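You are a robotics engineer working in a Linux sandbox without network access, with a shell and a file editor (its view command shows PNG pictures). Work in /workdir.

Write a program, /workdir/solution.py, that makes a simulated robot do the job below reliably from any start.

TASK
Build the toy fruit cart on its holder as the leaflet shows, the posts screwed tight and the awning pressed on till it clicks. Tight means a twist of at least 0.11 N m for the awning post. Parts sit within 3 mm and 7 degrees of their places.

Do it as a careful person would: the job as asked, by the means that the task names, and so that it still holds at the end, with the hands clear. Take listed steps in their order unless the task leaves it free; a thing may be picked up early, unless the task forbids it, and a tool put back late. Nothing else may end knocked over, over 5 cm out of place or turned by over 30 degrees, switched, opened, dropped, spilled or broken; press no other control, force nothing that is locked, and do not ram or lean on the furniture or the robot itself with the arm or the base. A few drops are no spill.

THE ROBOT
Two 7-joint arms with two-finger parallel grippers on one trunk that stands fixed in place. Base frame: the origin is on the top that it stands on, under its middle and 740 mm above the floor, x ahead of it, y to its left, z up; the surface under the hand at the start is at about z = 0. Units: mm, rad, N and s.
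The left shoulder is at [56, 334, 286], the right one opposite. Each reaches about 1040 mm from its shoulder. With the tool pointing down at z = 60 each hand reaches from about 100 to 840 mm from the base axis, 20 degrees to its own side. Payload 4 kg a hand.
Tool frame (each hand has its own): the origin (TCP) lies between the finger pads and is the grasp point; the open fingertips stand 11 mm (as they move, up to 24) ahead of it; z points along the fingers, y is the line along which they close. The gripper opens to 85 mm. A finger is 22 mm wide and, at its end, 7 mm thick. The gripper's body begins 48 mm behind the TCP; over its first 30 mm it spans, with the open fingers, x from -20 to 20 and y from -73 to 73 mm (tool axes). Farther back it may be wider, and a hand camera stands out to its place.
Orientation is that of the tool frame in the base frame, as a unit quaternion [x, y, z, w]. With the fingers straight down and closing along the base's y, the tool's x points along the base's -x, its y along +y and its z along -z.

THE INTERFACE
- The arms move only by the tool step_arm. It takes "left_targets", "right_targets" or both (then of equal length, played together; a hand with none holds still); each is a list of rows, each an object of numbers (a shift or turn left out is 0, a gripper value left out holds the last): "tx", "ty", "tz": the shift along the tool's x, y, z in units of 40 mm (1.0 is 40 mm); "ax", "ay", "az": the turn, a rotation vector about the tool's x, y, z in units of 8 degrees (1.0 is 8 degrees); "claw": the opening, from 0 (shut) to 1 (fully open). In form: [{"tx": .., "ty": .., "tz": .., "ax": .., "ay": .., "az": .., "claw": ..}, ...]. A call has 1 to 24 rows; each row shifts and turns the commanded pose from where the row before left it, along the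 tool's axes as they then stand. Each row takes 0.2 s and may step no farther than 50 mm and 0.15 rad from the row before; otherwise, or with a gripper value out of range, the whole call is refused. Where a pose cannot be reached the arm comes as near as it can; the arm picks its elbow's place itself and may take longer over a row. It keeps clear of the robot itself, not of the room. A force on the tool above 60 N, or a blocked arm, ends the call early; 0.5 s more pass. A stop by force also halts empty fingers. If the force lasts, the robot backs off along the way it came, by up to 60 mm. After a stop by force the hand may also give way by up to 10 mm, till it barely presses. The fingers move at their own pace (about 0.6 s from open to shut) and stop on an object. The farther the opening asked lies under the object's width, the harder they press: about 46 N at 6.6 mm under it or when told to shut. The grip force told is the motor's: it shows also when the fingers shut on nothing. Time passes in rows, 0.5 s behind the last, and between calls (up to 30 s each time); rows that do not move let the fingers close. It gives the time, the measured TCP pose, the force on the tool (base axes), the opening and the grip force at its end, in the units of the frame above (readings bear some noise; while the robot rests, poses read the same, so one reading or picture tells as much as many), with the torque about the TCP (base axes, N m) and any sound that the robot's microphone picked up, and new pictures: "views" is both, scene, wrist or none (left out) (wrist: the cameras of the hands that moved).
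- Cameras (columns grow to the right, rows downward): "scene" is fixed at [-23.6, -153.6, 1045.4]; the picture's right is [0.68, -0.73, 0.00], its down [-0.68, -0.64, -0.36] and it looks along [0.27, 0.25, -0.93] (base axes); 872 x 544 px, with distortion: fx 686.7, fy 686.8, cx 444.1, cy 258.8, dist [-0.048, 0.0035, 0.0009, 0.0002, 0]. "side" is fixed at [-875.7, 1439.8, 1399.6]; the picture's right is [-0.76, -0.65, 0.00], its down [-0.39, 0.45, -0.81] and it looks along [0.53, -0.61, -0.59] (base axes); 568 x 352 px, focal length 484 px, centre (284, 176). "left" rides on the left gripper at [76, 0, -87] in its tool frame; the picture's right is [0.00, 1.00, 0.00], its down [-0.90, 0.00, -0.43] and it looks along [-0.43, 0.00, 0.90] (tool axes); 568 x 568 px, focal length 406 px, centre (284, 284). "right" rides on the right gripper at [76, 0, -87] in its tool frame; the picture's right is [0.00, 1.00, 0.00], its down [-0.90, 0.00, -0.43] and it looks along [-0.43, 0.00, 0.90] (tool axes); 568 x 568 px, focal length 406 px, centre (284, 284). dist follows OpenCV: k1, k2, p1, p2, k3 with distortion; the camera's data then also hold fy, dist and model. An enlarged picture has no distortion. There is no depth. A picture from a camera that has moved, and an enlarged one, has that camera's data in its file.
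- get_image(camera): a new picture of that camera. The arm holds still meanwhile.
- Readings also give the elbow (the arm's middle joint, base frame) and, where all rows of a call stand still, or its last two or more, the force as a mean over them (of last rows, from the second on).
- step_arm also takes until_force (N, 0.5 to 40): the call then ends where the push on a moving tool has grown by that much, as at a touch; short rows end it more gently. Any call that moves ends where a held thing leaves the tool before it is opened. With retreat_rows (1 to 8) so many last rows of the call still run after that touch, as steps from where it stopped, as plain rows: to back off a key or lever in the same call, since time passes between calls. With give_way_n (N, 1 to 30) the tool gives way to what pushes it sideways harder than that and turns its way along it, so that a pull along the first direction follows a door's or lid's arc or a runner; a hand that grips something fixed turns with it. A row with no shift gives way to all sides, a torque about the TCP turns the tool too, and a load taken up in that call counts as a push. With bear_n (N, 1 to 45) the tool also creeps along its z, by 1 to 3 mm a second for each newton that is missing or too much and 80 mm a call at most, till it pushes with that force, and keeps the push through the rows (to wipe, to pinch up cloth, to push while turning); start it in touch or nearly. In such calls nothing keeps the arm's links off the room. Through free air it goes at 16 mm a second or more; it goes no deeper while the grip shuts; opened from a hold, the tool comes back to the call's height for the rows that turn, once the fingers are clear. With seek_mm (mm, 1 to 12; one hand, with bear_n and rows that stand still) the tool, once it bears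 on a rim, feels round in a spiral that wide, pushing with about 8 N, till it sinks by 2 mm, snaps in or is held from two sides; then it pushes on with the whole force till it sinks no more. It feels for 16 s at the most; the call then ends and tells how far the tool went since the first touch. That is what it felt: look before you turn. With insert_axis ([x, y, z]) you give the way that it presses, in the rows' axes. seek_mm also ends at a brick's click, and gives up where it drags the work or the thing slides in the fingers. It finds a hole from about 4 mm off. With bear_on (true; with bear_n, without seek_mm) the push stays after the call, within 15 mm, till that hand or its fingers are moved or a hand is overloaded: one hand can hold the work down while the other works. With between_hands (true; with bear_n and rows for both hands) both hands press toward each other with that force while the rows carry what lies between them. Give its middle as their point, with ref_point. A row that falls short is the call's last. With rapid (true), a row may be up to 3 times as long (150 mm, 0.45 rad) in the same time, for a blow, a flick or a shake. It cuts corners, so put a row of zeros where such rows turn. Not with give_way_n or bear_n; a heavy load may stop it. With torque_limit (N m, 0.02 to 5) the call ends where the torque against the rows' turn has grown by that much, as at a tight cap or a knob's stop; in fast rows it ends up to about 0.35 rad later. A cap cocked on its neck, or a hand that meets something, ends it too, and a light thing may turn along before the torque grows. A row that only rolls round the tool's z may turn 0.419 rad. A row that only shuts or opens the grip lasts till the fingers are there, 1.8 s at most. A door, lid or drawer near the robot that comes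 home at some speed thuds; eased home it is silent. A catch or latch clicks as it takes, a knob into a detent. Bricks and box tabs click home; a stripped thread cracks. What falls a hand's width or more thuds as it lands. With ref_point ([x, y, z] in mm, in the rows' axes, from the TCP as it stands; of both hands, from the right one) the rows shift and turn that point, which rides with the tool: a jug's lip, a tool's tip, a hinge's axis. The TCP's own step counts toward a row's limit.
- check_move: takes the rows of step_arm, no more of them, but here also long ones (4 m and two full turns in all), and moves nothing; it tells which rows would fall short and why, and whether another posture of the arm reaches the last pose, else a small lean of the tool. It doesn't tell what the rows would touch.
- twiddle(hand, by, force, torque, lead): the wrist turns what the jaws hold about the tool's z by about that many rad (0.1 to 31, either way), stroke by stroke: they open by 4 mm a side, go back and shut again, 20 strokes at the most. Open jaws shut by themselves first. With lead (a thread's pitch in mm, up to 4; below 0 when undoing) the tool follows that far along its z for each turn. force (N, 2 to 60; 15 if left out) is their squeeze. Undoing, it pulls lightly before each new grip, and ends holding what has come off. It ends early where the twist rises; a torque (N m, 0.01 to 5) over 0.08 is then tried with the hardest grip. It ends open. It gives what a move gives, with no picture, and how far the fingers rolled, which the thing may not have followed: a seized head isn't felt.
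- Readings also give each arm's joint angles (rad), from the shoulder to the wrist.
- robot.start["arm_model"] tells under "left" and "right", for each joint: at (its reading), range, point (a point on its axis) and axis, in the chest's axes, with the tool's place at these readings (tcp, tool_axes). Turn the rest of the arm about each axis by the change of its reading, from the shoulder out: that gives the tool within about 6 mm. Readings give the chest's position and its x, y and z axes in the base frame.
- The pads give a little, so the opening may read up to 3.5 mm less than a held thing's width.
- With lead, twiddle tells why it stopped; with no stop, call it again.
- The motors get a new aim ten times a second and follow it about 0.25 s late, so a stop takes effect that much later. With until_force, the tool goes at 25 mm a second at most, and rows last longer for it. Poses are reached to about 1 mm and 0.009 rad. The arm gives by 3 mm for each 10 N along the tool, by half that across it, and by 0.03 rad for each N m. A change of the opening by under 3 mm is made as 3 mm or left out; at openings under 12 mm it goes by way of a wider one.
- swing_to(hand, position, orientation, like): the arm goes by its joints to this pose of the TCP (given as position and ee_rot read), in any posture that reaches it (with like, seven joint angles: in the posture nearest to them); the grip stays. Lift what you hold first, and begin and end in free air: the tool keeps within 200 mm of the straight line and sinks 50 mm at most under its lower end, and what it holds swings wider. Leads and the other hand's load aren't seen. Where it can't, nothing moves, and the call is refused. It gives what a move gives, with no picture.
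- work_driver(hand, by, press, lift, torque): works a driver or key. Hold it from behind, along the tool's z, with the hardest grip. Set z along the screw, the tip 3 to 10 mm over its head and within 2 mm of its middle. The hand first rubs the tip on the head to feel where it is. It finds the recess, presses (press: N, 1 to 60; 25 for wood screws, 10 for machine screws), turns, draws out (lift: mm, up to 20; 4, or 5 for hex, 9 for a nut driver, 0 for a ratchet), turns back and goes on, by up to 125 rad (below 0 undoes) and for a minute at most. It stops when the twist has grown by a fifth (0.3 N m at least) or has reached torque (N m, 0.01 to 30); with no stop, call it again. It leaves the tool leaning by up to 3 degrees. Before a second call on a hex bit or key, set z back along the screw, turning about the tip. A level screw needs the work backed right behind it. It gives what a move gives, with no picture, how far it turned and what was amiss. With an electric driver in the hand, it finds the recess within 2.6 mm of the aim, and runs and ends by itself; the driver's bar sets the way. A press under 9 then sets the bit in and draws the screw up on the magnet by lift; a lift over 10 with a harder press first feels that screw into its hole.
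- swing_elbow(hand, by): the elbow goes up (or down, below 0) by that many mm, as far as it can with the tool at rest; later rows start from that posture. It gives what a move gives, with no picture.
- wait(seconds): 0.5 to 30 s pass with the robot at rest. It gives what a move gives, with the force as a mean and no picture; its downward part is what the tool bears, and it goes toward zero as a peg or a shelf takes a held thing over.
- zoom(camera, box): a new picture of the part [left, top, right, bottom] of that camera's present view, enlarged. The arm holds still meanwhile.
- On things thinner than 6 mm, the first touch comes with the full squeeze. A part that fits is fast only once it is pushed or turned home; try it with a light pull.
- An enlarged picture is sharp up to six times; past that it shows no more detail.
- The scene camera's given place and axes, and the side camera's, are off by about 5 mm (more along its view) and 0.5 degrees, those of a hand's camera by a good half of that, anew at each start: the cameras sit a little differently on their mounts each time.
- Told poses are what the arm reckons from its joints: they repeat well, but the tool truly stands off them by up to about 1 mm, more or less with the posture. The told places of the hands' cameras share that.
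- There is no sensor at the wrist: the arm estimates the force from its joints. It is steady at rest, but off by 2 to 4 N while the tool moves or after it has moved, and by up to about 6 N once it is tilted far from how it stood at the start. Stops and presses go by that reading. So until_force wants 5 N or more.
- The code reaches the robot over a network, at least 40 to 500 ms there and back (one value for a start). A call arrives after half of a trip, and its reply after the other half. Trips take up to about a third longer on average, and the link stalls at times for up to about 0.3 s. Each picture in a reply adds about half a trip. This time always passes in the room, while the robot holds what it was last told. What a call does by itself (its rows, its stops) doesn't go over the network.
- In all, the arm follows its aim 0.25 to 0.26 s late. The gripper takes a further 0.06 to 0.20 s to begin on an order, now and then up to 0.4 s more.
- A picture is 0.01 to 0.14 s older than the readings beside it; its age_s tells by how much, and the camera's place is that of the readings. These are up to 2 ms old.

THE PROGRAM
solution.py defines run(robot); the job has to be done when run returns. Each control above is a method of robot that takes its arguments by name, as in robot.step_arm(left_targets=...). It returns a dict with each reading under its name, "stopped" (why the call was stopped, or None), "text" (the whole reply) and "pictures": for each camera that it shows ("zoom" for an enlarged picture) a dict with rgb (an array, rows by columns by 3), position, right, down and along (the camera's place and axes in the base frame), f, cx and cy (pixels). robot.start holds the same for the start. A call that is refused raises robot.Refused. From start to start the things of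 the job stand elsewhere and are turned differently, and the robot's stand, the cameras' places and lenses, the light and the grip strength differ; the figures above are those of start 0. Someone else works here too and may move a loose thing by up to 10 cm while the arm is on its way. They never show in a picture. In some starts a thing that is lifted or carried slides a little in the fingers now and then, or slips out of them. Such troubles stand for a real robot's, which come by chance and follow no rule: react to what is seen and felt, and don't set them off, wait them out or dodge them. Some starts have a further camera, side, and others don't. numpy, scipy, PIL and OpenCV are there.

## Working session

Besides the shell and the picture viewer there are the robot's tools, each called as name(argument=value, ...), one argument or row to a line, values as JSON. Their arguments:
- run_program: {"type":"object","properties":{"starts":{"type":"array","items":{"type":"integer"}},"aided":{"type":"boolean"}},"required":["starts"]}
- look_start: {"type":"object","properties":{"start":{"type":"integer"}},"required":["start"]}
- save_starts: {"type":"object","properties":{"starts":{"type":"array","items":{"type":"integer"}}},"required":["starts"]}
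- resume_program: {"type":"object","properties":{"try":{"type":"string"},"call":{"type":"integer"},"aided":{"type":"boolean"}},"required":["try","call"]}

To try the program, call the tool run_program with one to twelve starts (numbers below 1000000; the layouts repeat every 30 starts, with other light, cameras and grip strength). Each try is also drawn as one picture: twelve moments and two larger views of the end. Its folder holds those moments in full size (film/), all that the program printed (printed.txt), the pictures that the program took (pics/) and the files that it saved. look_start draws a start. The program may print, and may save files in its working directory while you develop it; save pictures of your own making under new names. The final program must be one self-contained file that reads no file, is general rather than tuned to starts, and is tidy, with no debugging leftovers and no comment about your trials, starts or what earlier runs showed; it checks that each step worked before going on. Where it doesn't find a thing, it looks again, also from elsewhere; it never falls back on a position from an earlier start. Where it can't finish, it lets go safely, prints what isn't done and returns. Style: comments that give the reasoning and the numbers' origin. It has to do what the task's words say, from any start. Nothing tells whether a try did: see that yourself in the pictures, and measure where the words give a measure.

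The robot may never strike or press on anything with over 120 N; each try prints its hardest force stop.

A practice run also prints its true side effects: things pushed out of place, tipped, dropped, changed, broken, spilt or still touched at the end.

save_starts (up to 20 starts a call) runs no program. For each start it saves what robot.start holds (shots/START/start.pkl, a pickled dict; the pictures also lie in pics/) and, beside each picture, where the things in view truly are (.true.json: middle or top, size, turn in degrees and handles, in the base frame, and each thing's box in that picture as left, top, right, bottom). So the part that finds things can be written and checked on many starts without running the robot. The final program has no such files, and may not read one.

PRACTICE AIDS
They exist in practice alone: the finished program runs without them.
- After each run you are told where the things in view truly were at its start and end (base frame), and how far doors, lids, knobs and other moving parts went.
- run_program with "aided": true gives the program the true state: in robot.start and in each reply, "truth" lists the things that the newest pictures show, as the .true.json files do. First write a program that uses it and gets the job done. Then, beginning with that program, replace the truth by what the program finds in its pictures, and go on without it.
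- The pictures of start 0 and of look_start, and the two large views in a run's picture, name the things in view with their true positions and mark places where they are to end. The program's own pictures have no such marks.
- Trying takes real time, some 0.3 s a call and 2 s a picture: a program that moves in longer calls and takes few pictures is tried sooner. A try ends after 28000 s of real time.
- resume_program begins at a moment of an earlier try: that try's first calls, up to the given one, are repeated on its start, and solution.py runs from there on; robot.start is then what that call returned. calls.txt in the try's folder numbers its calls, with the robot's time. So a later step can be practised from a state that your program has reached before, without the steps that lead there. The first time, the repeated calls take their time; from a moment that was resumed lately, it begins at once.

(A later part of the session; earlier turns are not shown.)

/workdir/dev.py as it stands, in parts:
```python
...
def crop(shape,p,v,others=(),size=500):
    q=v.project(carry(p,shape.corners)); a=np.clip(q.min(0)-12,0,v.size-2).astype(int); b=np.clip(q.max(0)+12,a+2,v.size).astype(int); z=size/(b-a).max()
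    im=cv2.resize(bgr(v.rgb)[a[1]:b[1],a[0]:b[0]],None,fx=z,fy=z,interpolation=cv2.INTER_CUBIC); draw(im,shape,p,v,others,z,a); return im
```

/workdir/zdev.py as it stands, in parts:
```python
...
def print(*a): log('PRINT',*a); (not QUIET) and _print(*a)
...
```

View /workdir/runs/070_start371/film.png

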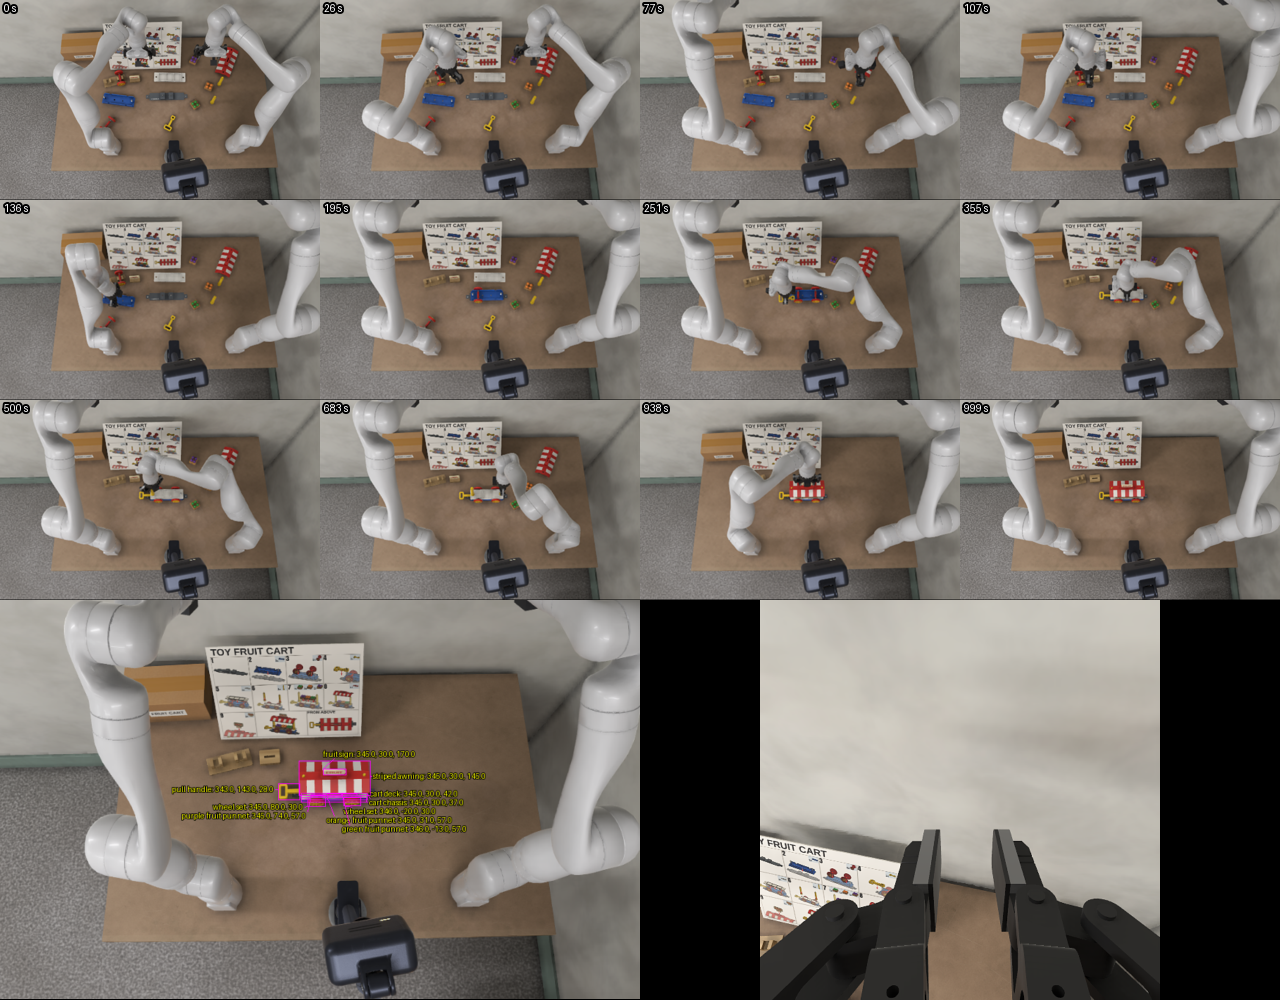

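```bash
cd /workdir && ls runs/070_start371 | head; grep -n -i "twiddle" runs/070_start371/calls.txt | head -12 | cut -c1-260; grep -n -i "heard\|click\|snap\|thud" runs/070_start371/calls.txt | head -12 | cut -c1-260; sed -n 1,5p runs/070_start371/calls.txt | cut -c1-260
```

```text
calls.txt
film
film.png
pics
printed.txt
solution.py
151:151 415.4 s twiddle
153:153 455.3 s twiddle
155:155 499.8 s twiddle
157:157 513.5 s twiddle
176:176 593.5 s twiddle
178:178 640.3 s twiddle
180:180 683.2 s twiddle
182:182 695.0 s twiddle
1 1.0 s step_arm
2 6.0 s swing_to
3 9.6 s step_arm
4 11.8 s step_arm
5 14.3 s step_arm
```

```bash
cd /workdir && ls runs/070_start371/film | head -20; python3 - <<'E'
from PIL import Image, ImageDraw
ims=[]
for s in range(369,381):
    im=Image.open(f'runs/070_start{s}/film.png').crop((0,600,640,1000)).resize((512,320))
    ImageDraw.Draw(im).text((4,4),str(s),fill=(255,255,0)); ims.append(im)
M=Image.new('RGB',(512*3,320*4))
for k,im in enumerate(ims): M.paste(im,(512*(k%3),320*(k//3)))
M.save('v/final070.png')
E
md5sum solution.py final_v4.py runs/070_start380/solution.py
```

```text
00_0s.png
01_26s.png
02_77s.png
03_107s.png
04_136s.png
05_195s.png
06_251s.png
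07_355s.png
08_500s.png
09_683s.png
10_938s.png
11_999s.png
c818bb7d7d4f9aec8a98697b41d7218a  solution.py
c818bb7d7d4f9aec8a98697b41d7218a  final_v4.py
c818bb7d7d4f9aec8a98697b41d7218a  runs/070_start380/solution.py
```

View /workdir/v/final070.png

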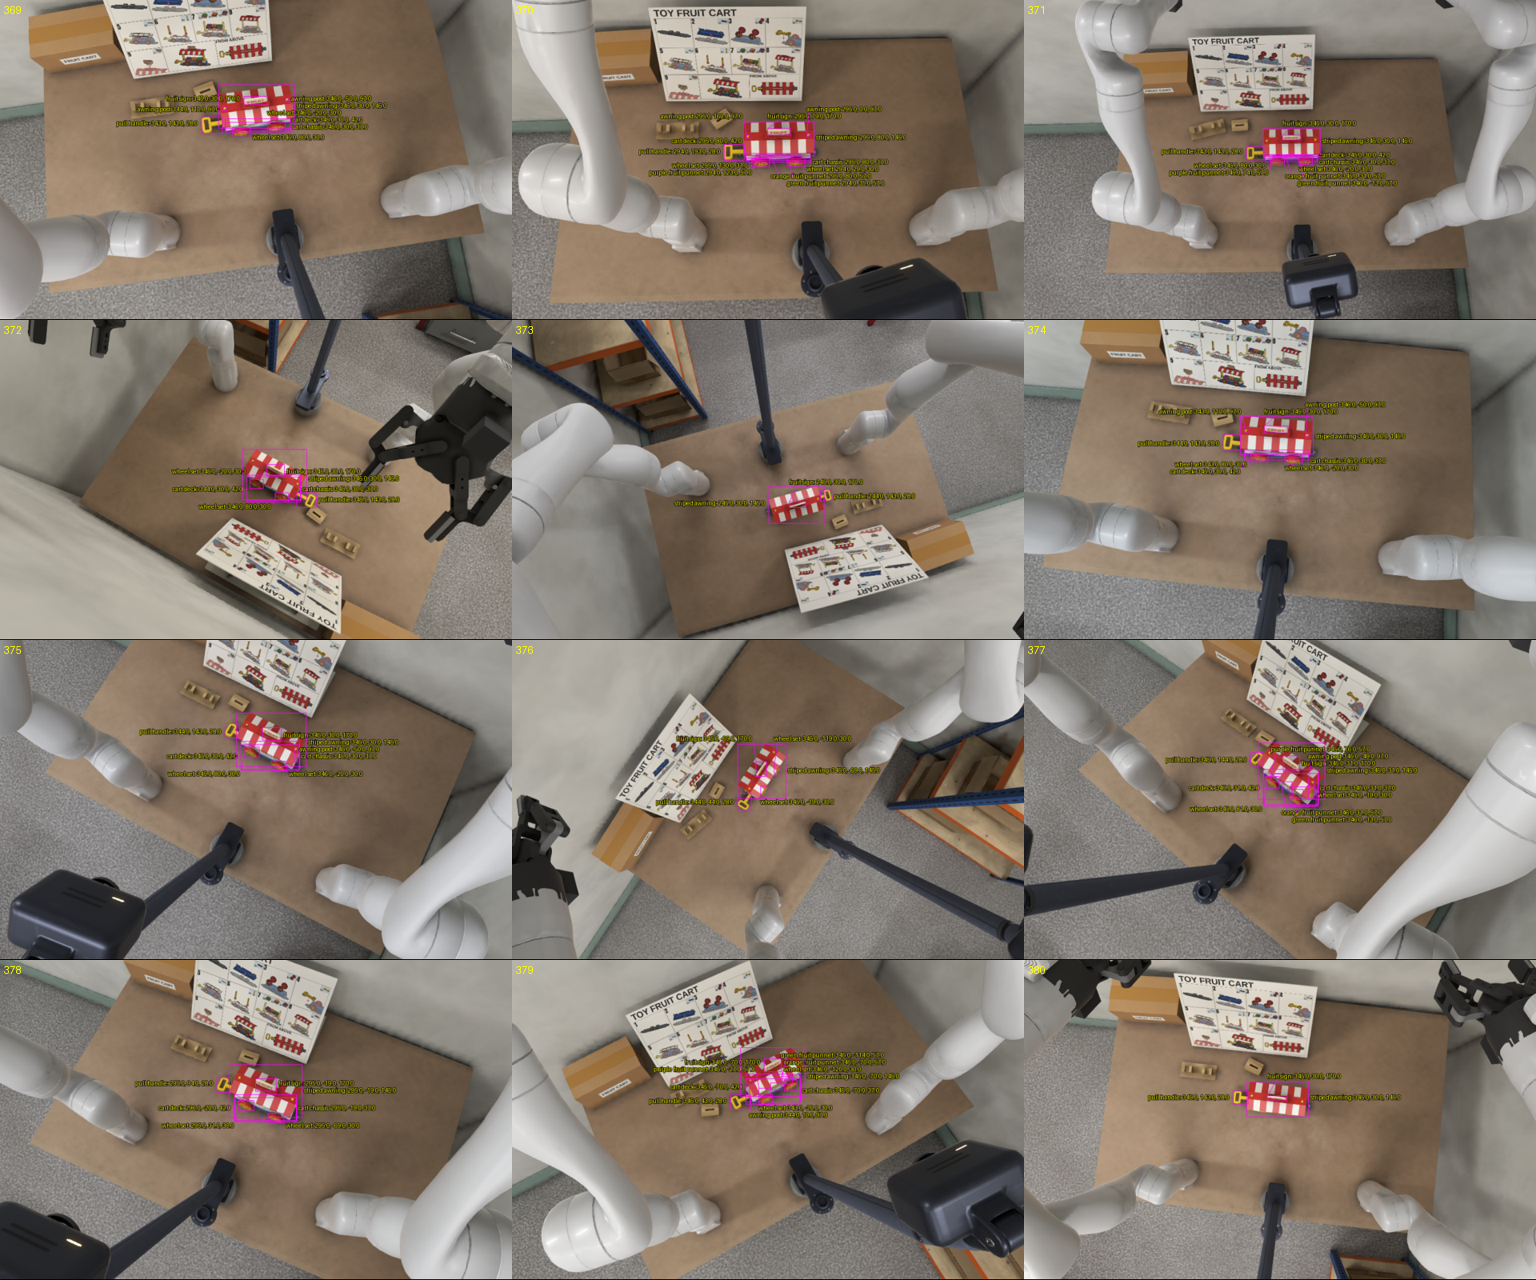

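run_program(
  starts=[381,382,383,384,385,386,387,388,389,390,391,392],
  aided=false,
)

```text
start 381: the program ran to its end; ended at 1322 s after 377 calls; force stops 0; side effects: none; picture: runs/071_start381/film.png
truly, at the start (base frame, mm): cart chassis middle [304.0, 246.0, 21.0], turned -87.0 degrees; wheel set middle [195.0, 354.0, 25.0], turned -17.0 degrees; wheel set middle [421.0, 480.0, 25.0], turned -93.0 degrees; pull handle middle [148.0, 81.0, 8.0], turned 80.0 degrees; cart deck middle [473.0, 33.0, 5.0], turned -91.0 degrees; purple fruit punnet middle [392.0, 53.0, 15.0], turned 178.0 degrees; orange fruit punnet middle [163.0, -34.0, 15.0], turned 14.0 degrees; green fruit punnet middle [271.0, 51.0, 15.0], turned -43.0 degrees; fruit sign middle [437.0, 212.0, 25.0], turned -71.0 degrees; awning post middle [315.0, -341.0, 55.0], turned -113.0 degrees; awning post middle [434.0, -343.0, 55.0], turned -79.0 degrees; striped awning middle [555.0, -190.0, 18.0], turned -43.0 degrees; sign rest middle [437.0, 212.0, 7.0], turned -71.0 degrees; leaflet middle [619.0, 170.0, 133.0], turned -90.0 degrees; wheel rest middle [425.0, 330.0, 15.0], turned -90.0 degrees
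truly, at the end (base frame, mm): cart chassis middle [345.0, 30.0, 37.0], turned -90.0 degrees; wheel set middle [345.0, -20.0, 30.0], turned -90.0 degrees; wheel set middle [344.0, 80.0, 30.0], turned 89.0 degrees; pull handle middle [345.0, 143.0, 28.0], turned -90.0 degrees; cart deck middle [345.0, 31.0, 42.0], turned 90.0 degrees; purple fruit punnet middle [345.0, 75.0, 57.0], turned 90.0 degrees; orange fruit punnet middle [344.0, 31.0, 57.0], turned -90.0 degrees; green fruit punnet middle [344.0, -13.0, 57.0], turned -91.0 degrees; fruit sign middle [345.0, 30.0, 170.0], turned 90.0 degrees; awning post middle [345.0, 110.0, 97.0], turned 162.0 degrees; awning post middle [344.0, -50.0, 97.0], turned -70.0 degrees; striped awning middle [345.0, 30.0, 145.0], turned 90.0 degrees
Trouble: the wheels slipped out of the fingers
Trouble: the handle slipped out of the fingers
Trouble: the fingers slid to a narrower part of the deck
Trouble: the post slipped out of the fingers
The cart is built.

start 382: the program ran to its end; ended at 1047 s after 327 calls; force stops 0; side effects: none; picture: runs/071_start382/film.png
truly, at the start (base frame, mm): cart chassis middle [243.0, 255.0, 21.0], turned -92.0 degrees; wheel set middle [314.0, 435.0, 25.0], turned -145.0 degrees; wheel set middle [223.0, 110.0, 25.0], turned -77.0 degrees; pull handle middle [13.0, 138.0, 8.0], turned 53.0 degrees; cart deck middle [378.0, -13.0, 5.0], turned -86.0 degrees; purple fruit punnet middle [214.0, 6.0, 15.0], turned -75.0 degrees; orange fruit punnet middle [141.0, -26.0, 15.0], turned -99.0 degrees; green fruit punnet middle [205.0, -267.0, 15.0], turned -92.0 degrees; fruit sign middle [340.0, 147.0, 25.0], turned -88.0 degrees; awning post middle [258.0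, -224.0, 55.0], turned -101.0 degrees; awning post middle [429.0, -271.0, 55.0], turned -116.0 degrees; striped awning middle [520.0, -302.0, 18.0], turned 92.0 degrees; leaflet middle [570.0, 99.0, 133.0], turned -90.0 degrees; wheel rest middle [375.0, 280.0, 15.0], turned -90.0 degrees; sign rest middle [340.0, 147.0, 7.0], turned -88.0 degrees; taped carton middle [600.0, 470.0, 55.0], turned -88.0 degrees
truly, at the end (base frame, mm): cart chassis middle [295.0, -20.0, 37.0], turned -90.0 degrees; wheel set middle [296.0, -70.0, 30.0], turned -90.0 degrees; wheel set middle [296.0, 30.0, 30.0], turned 89.0 degrees; pull handle middle [296.0, 93.0, 28.0], turned -92.0 degrees; cart deck middle [295.0, -20.0, 42.0], turned -90.0 degrees; purple fruit punnet middle [296.0, 24.0, 57.0], turned 90.0 degrees; orange fruit punnet middle [294.0, -20.0, 57.0], turned -90.0 degrees; green fruit punnet middle [295.0, -63.0, 57.0], turned -90.0 degrees; fruit sign middle [295.0, -19.0, 170.0], turned 90.0 degrees; awning post middle [295.0, -100.0, 97.0], turned -29.0 degrees; awning post middle [295.0, 60.0, 97.0], turned 156.0 degrees; striped awning middle [295.0, -20.0, 145.0], turned -90.0 degrees
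The cart is built.

start 383: the program ran to its end; ended at 4765 s after 1187 calls; force stops 0; side effects: none; picture: runs/071_start383/film.png
truly, at the start (base frame, mm): cart chassis middle [169.0, 221.0, 21.0], turned 83.0 degrees; wheel set middle [475.0, 286.0, 25.0], turned 171.0 degrees; wheel set middle [298.0, 230.0, 25.0], turned -51.0 degrees; pull handle middle [176.0, 52.0, 8.0], turned -20.0 degrees; cart deck middle [465.0, 10.0, 5.0], turned -92.0 degrees; purple fruit punnet middle [524.0, -369.0, 15.0], turned 8.0 degrees; orange fruit punnet middle [378.0, -129.0, 15.0], turned 169.0 degrees; green fruit punnet middle [140.0, -222.0, 15.0], turned -59.0 degrees; fruit sign middle [451.0, 170.0, 25.0], turned -78.0 degrees; awning post middle [323.0, -218.0, 55.0], turned -124.0 degrees; awning post middle [388.0, -385.0, 55.0], turned -69.0 degrees; striped awning middle [510.0, -208.0, 18.0], turned -96.0 degrees; leaflet middle [612.0, 133.0, 133.0], turned -89.0 degrees; sign rest middle [451.0, 170.0, 7.0], turned -78.0 degrees; wheel rest middle [348.0, 333.0, 15.0], turned -93.0 degrees
truly, at the end (base frame, mm): cart chassis middle [345.0, 30.0, 37.0], turned -90.0 degrees; wheel set middle [345.0, -21.0, 30.0], turned 90.0 degrees; wheel set middle [346.0, 79.0, 31.0], turned 90.0 degrees; pull handle middle [345.0, 142.0, 28.0], turned -90.0 degrees; cart deck middle [345.0, 29.0, 42.0], turned -90.0 degrees; purple fruit punnet middle [524.0, -369.0, 15.0], turned 8.0 degrees; orange fruit punnet middle [378.0, -129.0, 15.0], turned 169.0 degrees; green fruit punnet middle [140.0, -222.0, 15.0], turned -59.0 degrees; fruit sign middle [451.0, 170.0, 25.0], turned -78.0 degrees; awning post middle [347.0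, 16.0, 55.0], turned -177.0 degrees; awning post middle [388.0, -385.0, 55.0], turned -69.0 degrees; striped awning middle [510.0, -208.0, 18.0], turned -96.0 degrees
Trouble: the post is not home
Trouble: the post cannot be found
Trouble: the post cannot be found
Trouble: the post cannot be found
Trouble: the post cannot be found
Trouble: the post cannot be found
Trouble: the post cannot be found
Trouble: the post cannot be found
Trouble: the post cannot be found
Trouble: the post cannot be found
Trouble: the post cannot be found
Trouble: the post cannot be found
Stopped: too much went wrong
Not in place: post, post, purple, orange, green, awning, sign

start 384: the program ran to its end; ended at 1229 s after 346 calls; force stops 0; side effects: none; picture: runs/071_start384/film.png
truly, at the start (base frame, mm): cart chassis middle [239.0, 340.0, 21.0], turned -89.0 degrees; wheel set middle [221.0, 159.0, 25.0], turned 96.0 degrees; wheel set middle [347.0, 434.0, 25.0], turned 118.0 degrees; pull handle middle [246.0, -34.0, 8.0], turned -110.0 degrees; cart deck middle [443.0, 0.0, 5.0], turned -102.0 degrees; purple fruit punnet middle [280.0, -243.0, 15.0], turned -23.0 degrees; orange fruit punnet middle [588.0, -356.0, 15.0], turned -38.0 degrees; green fruit punnet middle [344.0, -158.0, 15.0], turned -135.0 degrees; fruit sign middle [388.0, 208.0, 25.0], turned -91.0 degrees; awning post middle [406.0, -181.0, 55.0], turned -75.0 degrees; awning post middle [336.0, -387.0, 55.0], turned -79.0 degrees; striped awning middle [582.0, -202.0, 18.0], turned -80.0 degrees; leaflet middle [619.0, 170.0, 133.0], turned -90.0 degrees; sign rest middle [388.0, 208.0, 7.0], turned -91.0 degrees; wheel rest middle [425.0, 330.0, 15.0], turned -90.0 degrees
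truly, at the end (base frame, mm): cart chassis middle [345.0, 30.0, 37.0], turned -90.0 degrees; wheel set middle [346.0, 80.0, 30.0], turned -90.0 degrees; wheel set middle [344.0, -19.0, 30.0], turned 90.0 degrees; pull handle middle [344.0, 144.0, 28.0], turned -90.0 degrees; cart deck middle [344.0, 31.0, 42.0], turned 90.0 degrees; purple fruit punnet middle [345.0, 74.0, 57.0], turned 90.0 degrees; orange fruit punnet middle [344.0, 31.0, 57.0], turned 90.0 degrees; green fruit punnet middle [344.0, -14.0, 57.0], turned -90.0 degrees; fruit sign middle [345.0, 30.0, 170.0], turned -90.0 degrees; awning post middle [345.0, 110.0, 97.0], turned -58.0 degrees; awning post middle [345.0, -50.0, 97.0], turned -163.0 degrees; striped awning middle [345.0, 30.0, 145.0], turned 90.0 degrees
Trouble: the post slipped out of the fingers
Trouble: the post could not be taken as it lay
The cart is built.

start 385: the program ran to its end; ended at 1094 s after 321 calls; force stops 0; side effects: none; picture: runs/071_start385/film.png
truly, at the start (base frame, mm): cart chassis middle [206.0, 377.0, 21.0], turned -83.0 degrees; wheel set middle [393.0, 374.0, 25.0], turned 95.0 degrees; wheel set middle [176.0, 18.0, 25.0], turned -101.0 degrees; pull handle middle [20.0, 135.0, 8.0], turned 108.0 degrees; cart deck middle [390.0, -2.0, 5.0], turned -100.0 degrees; purple fruit punnet middle [281.0, -194.0, 15.0], turned 145.0 degrees; orange fruit punnet middle [207.0, -136.0, 15.0], turned -131.0 degrees; green fruit punnet middle [280.0, -275.0, 15.0], turned 10.0 degrees; fruit sign middle [347.0, 153.0, 25.0], turned -109.0 degrees; awning post middle [356.0, -248.0, 55.0], turned -70.0 degrees; awning post middle [361.0, -369.0, 55.0], turned -90.0 degrees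; striped awning middle [474.0, -287.0, 18.0], turned -100.0 degrees; leaflet middle [562.0, 119.0, 133.0], turned -91.0 degrees; sign rest middle [347.0, 153.0, 7.0], turned -109.0 degrees; wheel rest middle [401.0, 311.0, 15.0], turned -79.0 degrees; taped carton middle [600.0, 470.0, 55.0], turned -88.0 degrees
truly, at the end (base frame, mm): cart chassis middle [295.0, -20.0, 37.0], turned -90.0 degrees; wheel set middle [295.0, -70.0, 30.0], turned 89.0 degrees; wheel set middle [295.0, 30.0, 30.0], turned -91.0 degrees; pull handle middle [297.0, 93.0, 28.0], turned -93.0 degrees; cart deck middle [295.0, -20.0, 42.0], turned 90.0 degrees; purple fruit punnet middle [296.0, 24.0, 57.0], turned -91.0 degrees; orange fruit punnet middle [295.0, -20.0, 57.0], turned 90.0 degrees; green fruit punnet middle [295.0, -64.0, 57.0], turned 90.0 degrees; fruit sign middle [295.0, -20.0, 170.0], turned -91.0 degrees; awning post middle [295.0, 60.0, 97.0], turned -153.0 degrees; awning post middle [294.0, -100.0, 97.0], turned -179.0 degrees; striped awning middle [295.0, -20.0, 145.0], turned -90.0 degrees
The cart is built.

start 386: the program ran to its end; ended at 1015 s after 320 calls; force stops 0; side effects: none; picture: runs/071_start386/film.png
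truly, at the start (base frame, mm): cart chassis middle [144.0, 69.0, 21.0], turned 117.0 degrees; wheel set middle [245.0, 297.0, 25.0], turned -117.0 degrees; wheel set middle [221.0, -43.0, 25.0], turned 180.0 degrees; pull handle middle [247.0, -149.0, 8.0], turned 97.0 degrees; cart deck middle [448.0, -119.0, 5.0], turned -101.0 degrees; purple fruit punnet middle [340.0, -238.0, 15.0], turned -37.0 degrees; orange fruit punnet middle [259.0, -263.0, 15.0], turned -84.0 degrees; green fruit punnet middle [317.0, -473.0, 15.0], turned -13.0 degrees; fruit sign middle [413.0, 98.0, 25.0], turned -68.0 degrees; awning post middle [528.0, -288.0, 55.0], turned -89.0 degrees; awning post middle [413.0, -502.0, 55.0], turned -125.0 degrees; striped awning middle [629.0, -343.0, 18.0], turned 75.0 degrees; leaflet middle [614.0, 46.0, 133.0], turned -91.0 degrees; sign rest middle [413.0, 98.0, 7.0], turned -68.0 degrees; wheel rest middle [425.0, 230.0, 15.0], turned -90.0 degrees
truly, at the end (base frame, mm): cart chassis middle [345.0, -70.0, 37.0], turned -90.0 degrees; wheel set middle [345.0, -120.0, 30.0], turned 90.0 degrees; wheel set middle [344.0, -20.0, 30.0], turned 90.0 degrees; pull handle middle [345.0, 43.0, 28.0], turned -91.0 degrees; cart deck middle [345.0, -70.0, 42.0], turned 90.0 degrees; purple fruit punnet middle [345.0, -26.0, 57.0], turned 89.0 degrees; orange fruit punnet middle [345.0, -71.0, 57.0], turned -90.0 degrees; green fruit punnet middle [344.0, -115.0, 57.0], turned -90.0 degrees; fruit sign middle [345.0, -70.0, 170.0], turned -90.0 degrees; awning post middle [345.0, 10.0, 97.0], turned -180.0 degrees; awning post middle [345.0, -150.0, 97.0], turned 152.0 degrees; striped awning middle [345.0, -70.0, 145.0], turned -90.0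 degrees
The cart is built.

start 387: the program ran to its end; ended at 1191 s after 349 calls; force stops 0; side effects: none; picture: runs/071_start387/film.png
truly, at the start (base frame, mm): cart chassis middle [172.0, 404.0, 21.0], turned 104.0 degrees; wheel set middle [159.0, 210.0, 25.0], turned 29.0 degrees; wheel set middle [305.0, 410.0, 26.0], turned -96.0 degrees; pull handle middle [116.0, 28.0, 8.0], turned 113.0 degrees; cart deck middle [374.0, 89.0, 5.0], turned -90.0 degrees; purple fruit punnet middle [178.0, -314.0, 15.0], turned 91.0 degrees; orange fruit punnet middle [356.0, -304.0, 15.0], turned 12.0 degrees; green fruit punnet middle [54.0, -203.0, 15.0], turned -13.0 degrees; fruit sign middle [317.0, 302.0, 25.0], turned -74.0 degrees; awning post middle [229.0, -198.0, 55.0], turned -100.0 degrees; awning post middle [323.0, -150.0, 55.0], turned -101.0 degrees; striped awning middle [498.0, -163.0, 18.0], turned 39.0 degrees; leaflet middle [519.0, 270.0, 133.0], turned -90.0 degrees; sign rest middle [317.0, 302.0, 7.0], turned -74.0 degrees; wheel rest middle [309.0, 446.0, 15.0], turned -96.0 degrees; taped carton middle [550.0, 620.0, 55.0], turned -88.0 degrees
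truly, at the end (base frame, mm): cart chassis middle [245.0, 130.0, 37.0], turned -90.0 degrees; wheel set middle [244.0, 80.0, 30.0], turned 90.0 degrees; wheel set middle [246.0, 180.0, 31.0], turned -90.0 degrees; pull handle middle [245.0, 243.0, 28.0], turned -90.0 degrees; cart deck middle [245.0, 130.0, 42.0], turned 90.0 degrees; purple fruit punnet middle [244.0, 174.0, 57.0], turned -90.0 degrees; orange fruit punnet middle [245.0, 131.0, 57.0], turned 90.0 degrees; green fruit punnet middle [245.0, 86.0, 57.0], turned 90.0 degrees; fruit sign middle [245.0, 129.0, 170.0], turned -90.0 degrees; awning post middle [245.0, 50.0, 97.0], turned -36.0 degrees; awning post middle [245.0, 210.0, 97.0], turned 175.0 degrees; striped awning middle [245.0, 130.0, 145.0], turned 90.0 degrees
The cart is built.

start 388: the program ran to its end; ended at 1216 s after 355 calls; force stops 0; side effects: none; picture: runs/071_start388/film.png
truly, at the start (base frame, mm): cart chassis middle [315.0, 220.0, 21.0], turned -86.0 degrees; wheel set middle [414.0, 328.0, 25.0], turned 39.0 degrees; wheel set middle [371.0, 44.0, 27.0], turned -75.0 degrees; pull handle middle [191.0, 159.0, 8.0], turned -145.0 degrees; cart deck middle [439.0, -135.0, 5.0], turned -99.0 degrees; purple fruit punnet middle [645.0, -207.0, 15.0], turned 14.0 degrees; orange fruit punnet middle [263.0, -10.0, 15.0], turned 90.0 degrees; green fruit punnet middle [299.0, -359.0, 15.0], turned 79.0 degrees; fruit sign middle [462.0, 51.0, 25.0], turned -105.0 degrees; awning post middle [331.0, -267.0, 55.0], turned -68.0 degrees; awning post middle [481.0, -473.0, 55.0], turned -86.0 degrees; striped awning middle [500.0, -340.0, 18.0], turned -90.0 degrees; leaflet middle [619.0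, 70.0, 133.0], turned -90.0 degrees; wheel rest middle [428.0, 219.0, 15.0], turned -73.0 degrees; sign rest middle [462.0, 51.0, 7.0], turned -105.0 degrees; taped carton middle [650.0, 420.0, 55.0], turned -88.0 degrees
truly, at the end (base frame, mm): cart chassis middle [345.0, -70.0, 37.0], turned -90.0 degrees; wheel set middle [345.0, -119.0, 30.0], turned 90.0 degrees; wheel set middle [346.0, -20.0, 30.0], turned 89.0 degrees; pull handle middle [345.0, 43.0, 28.0], turned -89.0 degrees; cart deck middle [345.0, -69.0, 42.0], turned -90.0 degrees; purple fruit punnet middle [345.0, -25.0, 57.0], turned 90.0 degrees; orange fruit punnet middle [345.0, -69.0, 57.0], turned -90.0 degrees; green fruit punnet middle [345.0, -113.0, 57.0], turned 90.0 degrees; fruit sign middle [345.0, -70.0, 170.0], turned -90.0 degrees; awning post middle [345.0, 10.0, 97.0], turned -152.0 degrees; awning post middle [345.0, -150.0, 97.0], turned -172.0 degrees; striped awning middle [345.0, -70.0, 145.0], turned 90.0 degrees
The cart is built.

start 389: the program ran to its end; ended at 932 s after 296 calls; force stops 0; side effects: none; picture: runs/071_start389/film.png
truly, at the start (base frame, mm): cart chassis middle [224.0, 400.0, 21.0], turned 178.0 degrees; wheel set middle [486.0, 467.0, 25.0], turned 77.0 degrees; wheel set middle [342.0, 137.0, 27.0], turned -167.0 degrees; pull handle middle [220.0, 123.0, 8.0], turned 3.0 degrees; cart deck middle [431.0, 28.0, 5.0], turned -91.0 degrees; purple fruit punnet middle [332.0, -243.0, 15.0], turned 112.0 degrees; orange fruit punnet middle [413.0, -413.0, 15.0], turned -105.0 degrees; green fruit punnet middle [255.0, -101.0, 15.0], turned -59.0 degrees; fruit sign middle [450.0, 174.0, 25.0], turned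 -84.0 degrees; awning post middle [418.0, -270.0, 55.0], turned -115.0 degrees; awning post middle [387.0, -326.0, 55.0], turned -87.0 degrees; striped awning middle [519.0, -161.0, 18.0], turned -178.0 degrees; leaflet middle [619.0, 170.0, 133.0], turned -90.0 degrees; sign rest middle [450.0, 174.0, 7.0], turned -84.0 degrees; wheel rest middle [425.0, 330.0, 15.0], turned -90.0 degrees
truly, at the end (base frame, mm): cart chassis middle [345.0, 30.0, 37.0], turned -90.0 degrees; wheel set middle [345.0, 80.0, 30.0], turned -90.0 degrees; wheel set middle [344.0, -20.0, 30.0], turned -90.0 degrees; pull handle middle [344.0, 143.0, 28.0], turned -90.0 degrees; cart deck middle [345.0, 30.0, 42.0], turned 90.0 degrees; purple fruit punnet middle [345.0, 74.0, 57.0], turned -90.0 degrees; orange fruit punnet middle [344.0, 31.0, 57.0], turned 90.0 degrees; green fruit punnet middle [345.0, -14.0, 57.0], turned -90.0 degrees; fruit sign middle [345.0, 30.0, 170.0], turned -90.0 degrees; awning post middle [345.0, 110.0, 97.0], turned 161.0 degrees; awning post middle [345.0, -50.0, 97.0], turned 8.0 degrees; striped awning middle [345.0, 30.0, 145.0], turned 90.0 degrees
The cart is built.

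start 390: the program ran to its end; ended at 1034 s after 285 calls; force stops 0; side effects: none; picture: runs/071_start390/film.png
truly, at the start (base frame, mm): cart chassis middle [227.0, 403.0, 21.0], turned -174.0 degrees; wheel set middle [283.0, 280.0, 25.0], turned 54.0 degrees; wheel set middle [43.0, 156.0, 25.0], turned 93.0 degrees; pull handle middle [187.0, 95.0, 8.0], turned 107.0 degrees; cart deck middle [432.0, 80.0, 5.0], turned -96.0 degrees; purple fruit punnet middle [332.0, -336.0, 15.0], turned -38.0 degrees; orange fruit punnet middle [181.0, -25.0, 15.0], turned -55.0 degrees; green fruit punnet middle [92.0, -95.0, 15.0], turned -32.0 degrees; fruit sign middle [422.0, 266.0, 25.0], turned -101.0 degrees; awning post middle [508.0, -259.0, 55.0], turned -105.0 degrees; awning post middle [438.0, -332.0, 55.0], turned -93.0 degrees; striped awning middle [506.0, -147.0, 18.0], turned -10.0 degrees; leaflet middle [615.0, 213.0, 133.0], turned -91.0 degrees; wheel rest middle [425.0, 380.0, 15.0], turned -90.0 degrees; sign rest middle [422.0, 266.0, 7.0], turned -101.0 degrees; taped carton middle [650.0, 570.0, 55.0], turned -88.0 degrees
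truly, at the end (base frame, mm): cart chassis middle [345.0, 80.0, 37.0], turned -90.0 degrees; wheel set middle [344.0, 130.0, 30.0], turned -89.0 degrees; wheel set middle [346.0, 30.0, 30.0], turned -89.0 degrees; pull handle middle [345.0, 193.0, 28.0], turned -90.0 degrees; cart deck middle [346.0, 80.0, 42.0], turned 90.0 degrees; purple fruit punnet middle [345.0, 125.0, 57.0], turned 90.0 degrees; orange fruit punnet middle [346.0, 80.0, 57.0], turned 90.0 degrees; green fruit punnet middle [346.0, 35.0, 57.0], turned -90.0 degrees; fruit sign middle [346.0, 80.0, 170.0], turned -89.0 degrees; awning post middle [346.0, 0.0, 97.0], turned -8.0 degrees; awning post middle [345.0, 160.0, 97.0], turned -179.0 degrees; striped awning middle [345.0, 80.0, 145.0], turned 90.0 degrees
The cart is built.

start 391: the program ran to its end; ended at 1118 s after 312 calls; force stops 0; side effects: none; picture: runs/071_start391/film.png
truly, at the start (base frame, mm): cart chassis middle [265.0, 375.0, 21.0], turned 103.0 degrees; wheel set middle [441.0, 437.0, 25.0], turned -47.0 degrees; wheel set middle [266.0, 188.0, 25.0], turned -133.0 degrees; pull handle middle [128.0, 39.0, 8.0], turned 121.0 degrees; cart deck middle [393.0, -38.0, 5.0], turned -93.0 degrees; purple fruit punnet middle [375.0, -198.0, 15.0], turned -16.0 degrees; orange fruit punnet middle [96.0, -175.0, 15.0], turned 95.0 degrees; green fruit punnet middle [216.0, -250.0, 15.0], turned -158.0 degrees; fruit sign middle [408.0, 110.0, 25.0], turned -107.0 degrees; awning post middle [281.0, -389.0, 55.0], turned -97.0 degrees; awning post middle [241.0, -338.0, 55.0], turned -95.0 degrees; striped awning middle [507.0, -316.0, 18.0], turned -14.0 degrees; leaflet middle [569.0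, 120.0, 133.0], turned -90.0 degrees; sign rest middle [408.0, 110.0, 7.0], turned -107.0 degrees; wheel rest middle [375.0, 280.0, 15.0], turned -90.0 degrees
truly, at the end (base frame, mm): cart chassis middle [295.0, -19.0, 37.0], turned -90.0 degrees; wheel set middle [295.0, -69.0, 30.0], turned -90.0 degrees; wheel set middle [294.0, 31.0, 30.0], turned -90.0 degrees; pull handle middle [295.0, 94.0, 28.0], turned -90.0 degrees; cart deck middle [295.0, -20.0, 42.0], turned -90.0 degrees; purple fruit punnet middle [295.0, 25.0, 57.0], turned 90.0 degrees; orange fruit punnet middle [294.0, -19.0, 57.0], turned 90.0 degrees; green fruit punnet middle [295.0, -64.0, 57.0], turned 90.0 degrees; fruit sign middle [295.0, -20.0, 170.0], turned -90.0 degrees; awning post middle [295.0, -99.0, 97.0], turned -68.0 degrees; awning post middle [295.0, 61.0, 97.0], turned 63.0 degrees; striped awning middle [295.0, -19.0, 145.0], turned 90.0 degrees
The cart is built.

start 392: the program ran to its end; ended at 1013 s after 312 calls; force stops 0; side effects: none; picture: runs/071_start392/film.png
truly, at the start (base frame, mm): cart chassis middle [207.0, 241.0, 21.0], turned 76.0 degrees; wheel set middle [335.0, 215.0, 25.0], turned -50.0 degrees; wheel set middle [320.0, 361.0, 25.0], turned -65.0 degrees; pull handle middle [251.0, -96.0, 8.0], turned -160.0 degrees; cart deck middle [441.0, 9.0, 5.0], turned -82.0 degrees; purple fruit punnet middle [539.0, -305.0, 15.0], turned -78.0 degrees; orange fruit punnet middle [171.0, -1.0, 15.0], turned 112.0 degrees; green fruit punnet middle [381.0, -412.0, 15.0], turned -176.0 degrees; fruit sign middle [453.0, 189.0, 25.0], turned -100.0 degrees; awning post middle [307.0, -300.0, 55.0], turned -94.0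 degrees; awning post middle [374.0, -287.0, 55.0], turned -62.0 degrees; striped awning middle [566.0, -177.0, 18.0], turned -15.0 degrees; leaflet middle [615.0, 126.0, 133.0], turned -89.0 degrees; sign rest middle [453.0, 189.0, 7.0], turned -100.0 degrees; wheel rest middle [425.0, 330.0, 15.0], turned -90.0 degrees
truly, at the end (base frame, mm): cart chassis middle [345.0, 30.0, 37.0], turned -89.0 degrees; wheel set middle [345.0, 80.0, 30.0], turned 91.0 degrees; wheel set middle [346.0, -20.0, 30.0], turned -88.0 degrees; pull handle middle [343.0, 143.0, 28.0], turned -90.0 degrees; cart deck middle [345.0, 30.0, 42.0], turned -89.0 degrees; purple fruit punnet middle [344.0, 74.0, 57.0], turned 91.0 degrees; orange fruit punnet middle [345.0, 30.0, 57.0], turned -89.0 degrees; green fruit punnet middle [346.0, -14.0, 57.0], turned -88.0 degrees; fruit sign middle [345.0, 31.0, 170.0], turned 91.0 degrees; awning post middle [347.0, -50.0, 97.0], turned 149.0 degrees; awning post middle [344.0, 110.0, 97.0], turned -145.0 degrees; striped awning middle [345.0, 30.0, 145.0], turned 91.0 degrees
The cart is built.
```

```bash
cd /workdir && md5sum solution.py final_v4.py && cat runs/071_start383/printed.txt | head -5; grep -n "twiddle" runs/071_start383/calls.txt | head; ls runs/071_start383/pics | wc -l; ls runs/071_start383/pics | grep png | sed -n 30,75p | tr '\n' ' '
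```

```text
c818bb7d7d4f9aec8a98697b41d7218a  solution.py
c818bb7d7d4f9aec8a98697b41d7218a  final_v4.py
Trouble: the post is not home
Trouble: the post cannot be found
Trouble: the post cannot be found
Trouble: the post cannot be found
Trouble: the post cannot be found
142:142 376.3 s twiddle
1260
073_right.png 074_right.png 082_right.png 084_right.png 087_right.png 091_right.png 096_left.png 1002_right.png 1004_right.png 1006_right.png 1008_right.png 1009_right.png 1011_right.png 1013_right.png 1014_right.png 1016_right.png 1019_right.png 101_left.png 1021_right.png 1023_right.png 1024_right.png 1025_right.png 1027_right.png 1029_right.png 1031_right.png 1032_right.png 1033_right.png 1035_right.png 1037_right.png 1039_right.png 1041_right.png 1042_right.png 1044_right.png 1048_left.png 104_left.png 1050_left.png 1052_left.png 1053_left.png 1054_left.png 1056_left.png 1058_left.png 1060_left.png 1061_left.png 1062_left.png 1064_left.png 1066_left.png 
```

View /workdir/runs/071_start383/film.png

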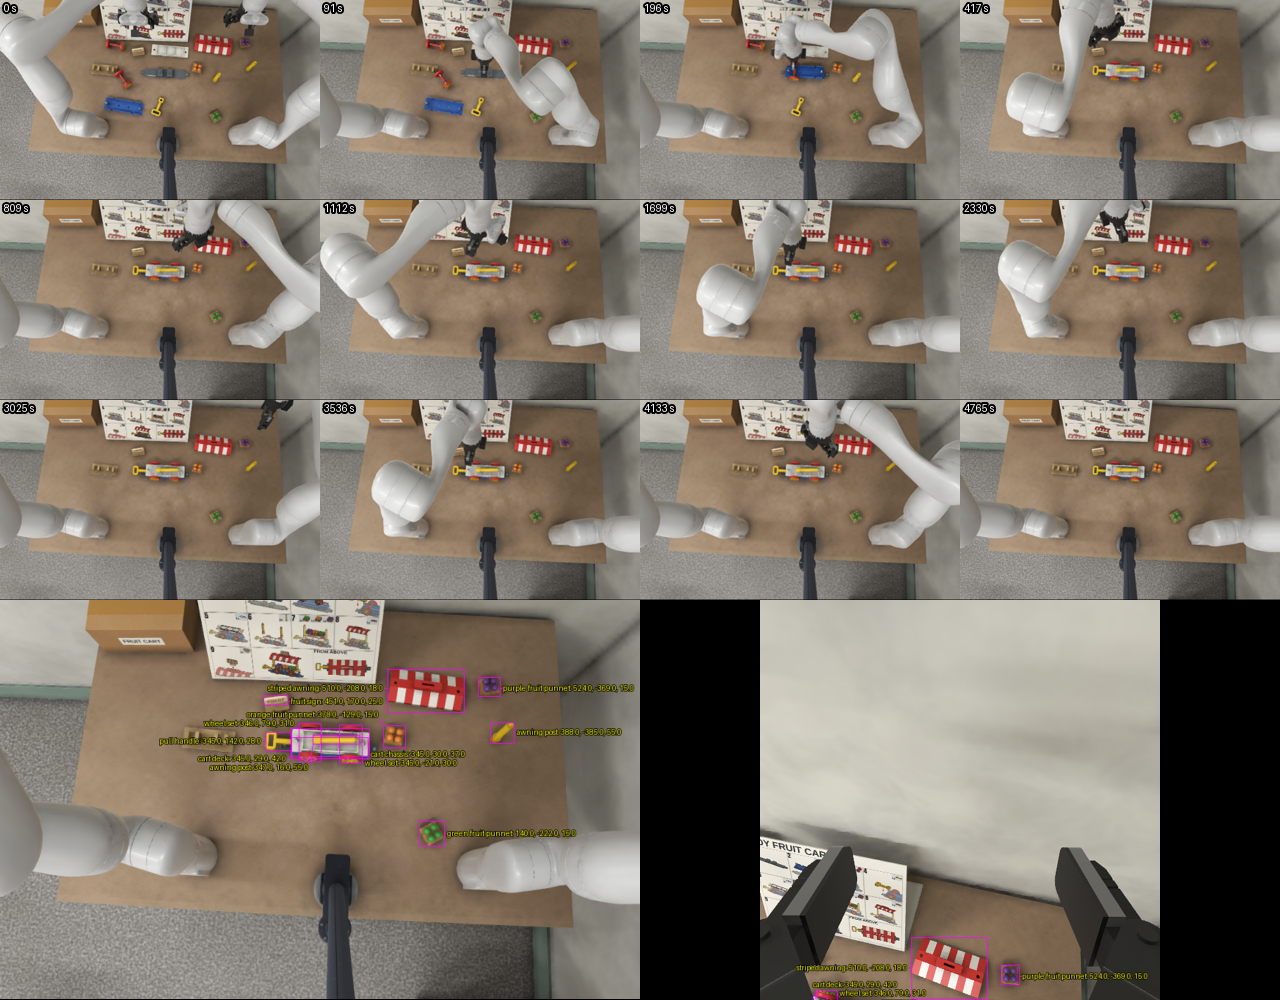

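```bash
cd /workdir && sed -n 122,165p runs/071_start383/calls.txt | tr '\n' ';'; echo; python3 - <<'E'
import glob,os,re
from PIL import Image, ImageDraw
fs=sorted([f for f in glob.glob('runs/071_start383/pics/*.png') if 124<=int(os.path.basename(f).split('_')[0])<=160],key=lambda f:int(os.path.basename(f).split('_')[0]))
print([os.path.basename(f) for f in fs])
fs=fs[:12]
M=Image.new('RGB',(400*4,400*3))
for k,f in enumerate(fs):
    im=Image.open(f).convert('RGB').resize((400,400)); ImageDraw.Draw(im).text((4,4),os.path.basename(f),fill=(255,255,0)); M.paste(im,(400*(k%4),400*(k//4)))
M.save('v/p383.png')
E
```

```text
122 335.1 s step_arm;123 338.6 s step_arm;124 338.6 s get_image;125 340.0 s step_arm;126 340.9 s step_arm;127 342.3 s step_arm;128 347.4 s step_arm;129 348.3 s step_arm;130 351.5 s step_arm;131 352.6 s step_arm;132 354.2 s step_arm;133 360.2 s step_arm;134 365.2 s step_arm;135 367.0 s step_arm;136 368.3 s step_arm;137 369.5 s step_arm;138 371.9 s step_arm;139 372.0 s get_image;140 373.1 s step_arm;141 373.9 s step_arm;142 376.3 s twiddle;143 377.1 s step_arm;144 378.2 s step_arm;145 379.2 s step_arm;146 380.8 s step_arm;147 386.4 s step_arm;148 390.0 s step_arm;149 394.5 s step_arm;150 399.2 s step_arm;151 407.9 s step_arm;152 411.0 s step_arm;153 416.6 s step_arm;154 417.8 s step_arm;155 423.5 s step_arm;156 426.5 s step_arm;157 431.0 s step_arm;158 435.5 s step_arm;159 441.0 s swing_elbow;160 446.6 s step_arm;161 448.9 s step_arm;162 454.5 s step_arm;163 455.6 s step_arm;164 461.4 s step_arm;165 464.8 s step_arm;
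['125_left.png', '127_left.png', '130_left.png', '136_left.png', '139_left.png', '140_left.png', '143_left.png', '144_left.png', '149_left.png', '152_left.png', '155_left.png', '158_left.png', '159_left.png']
```

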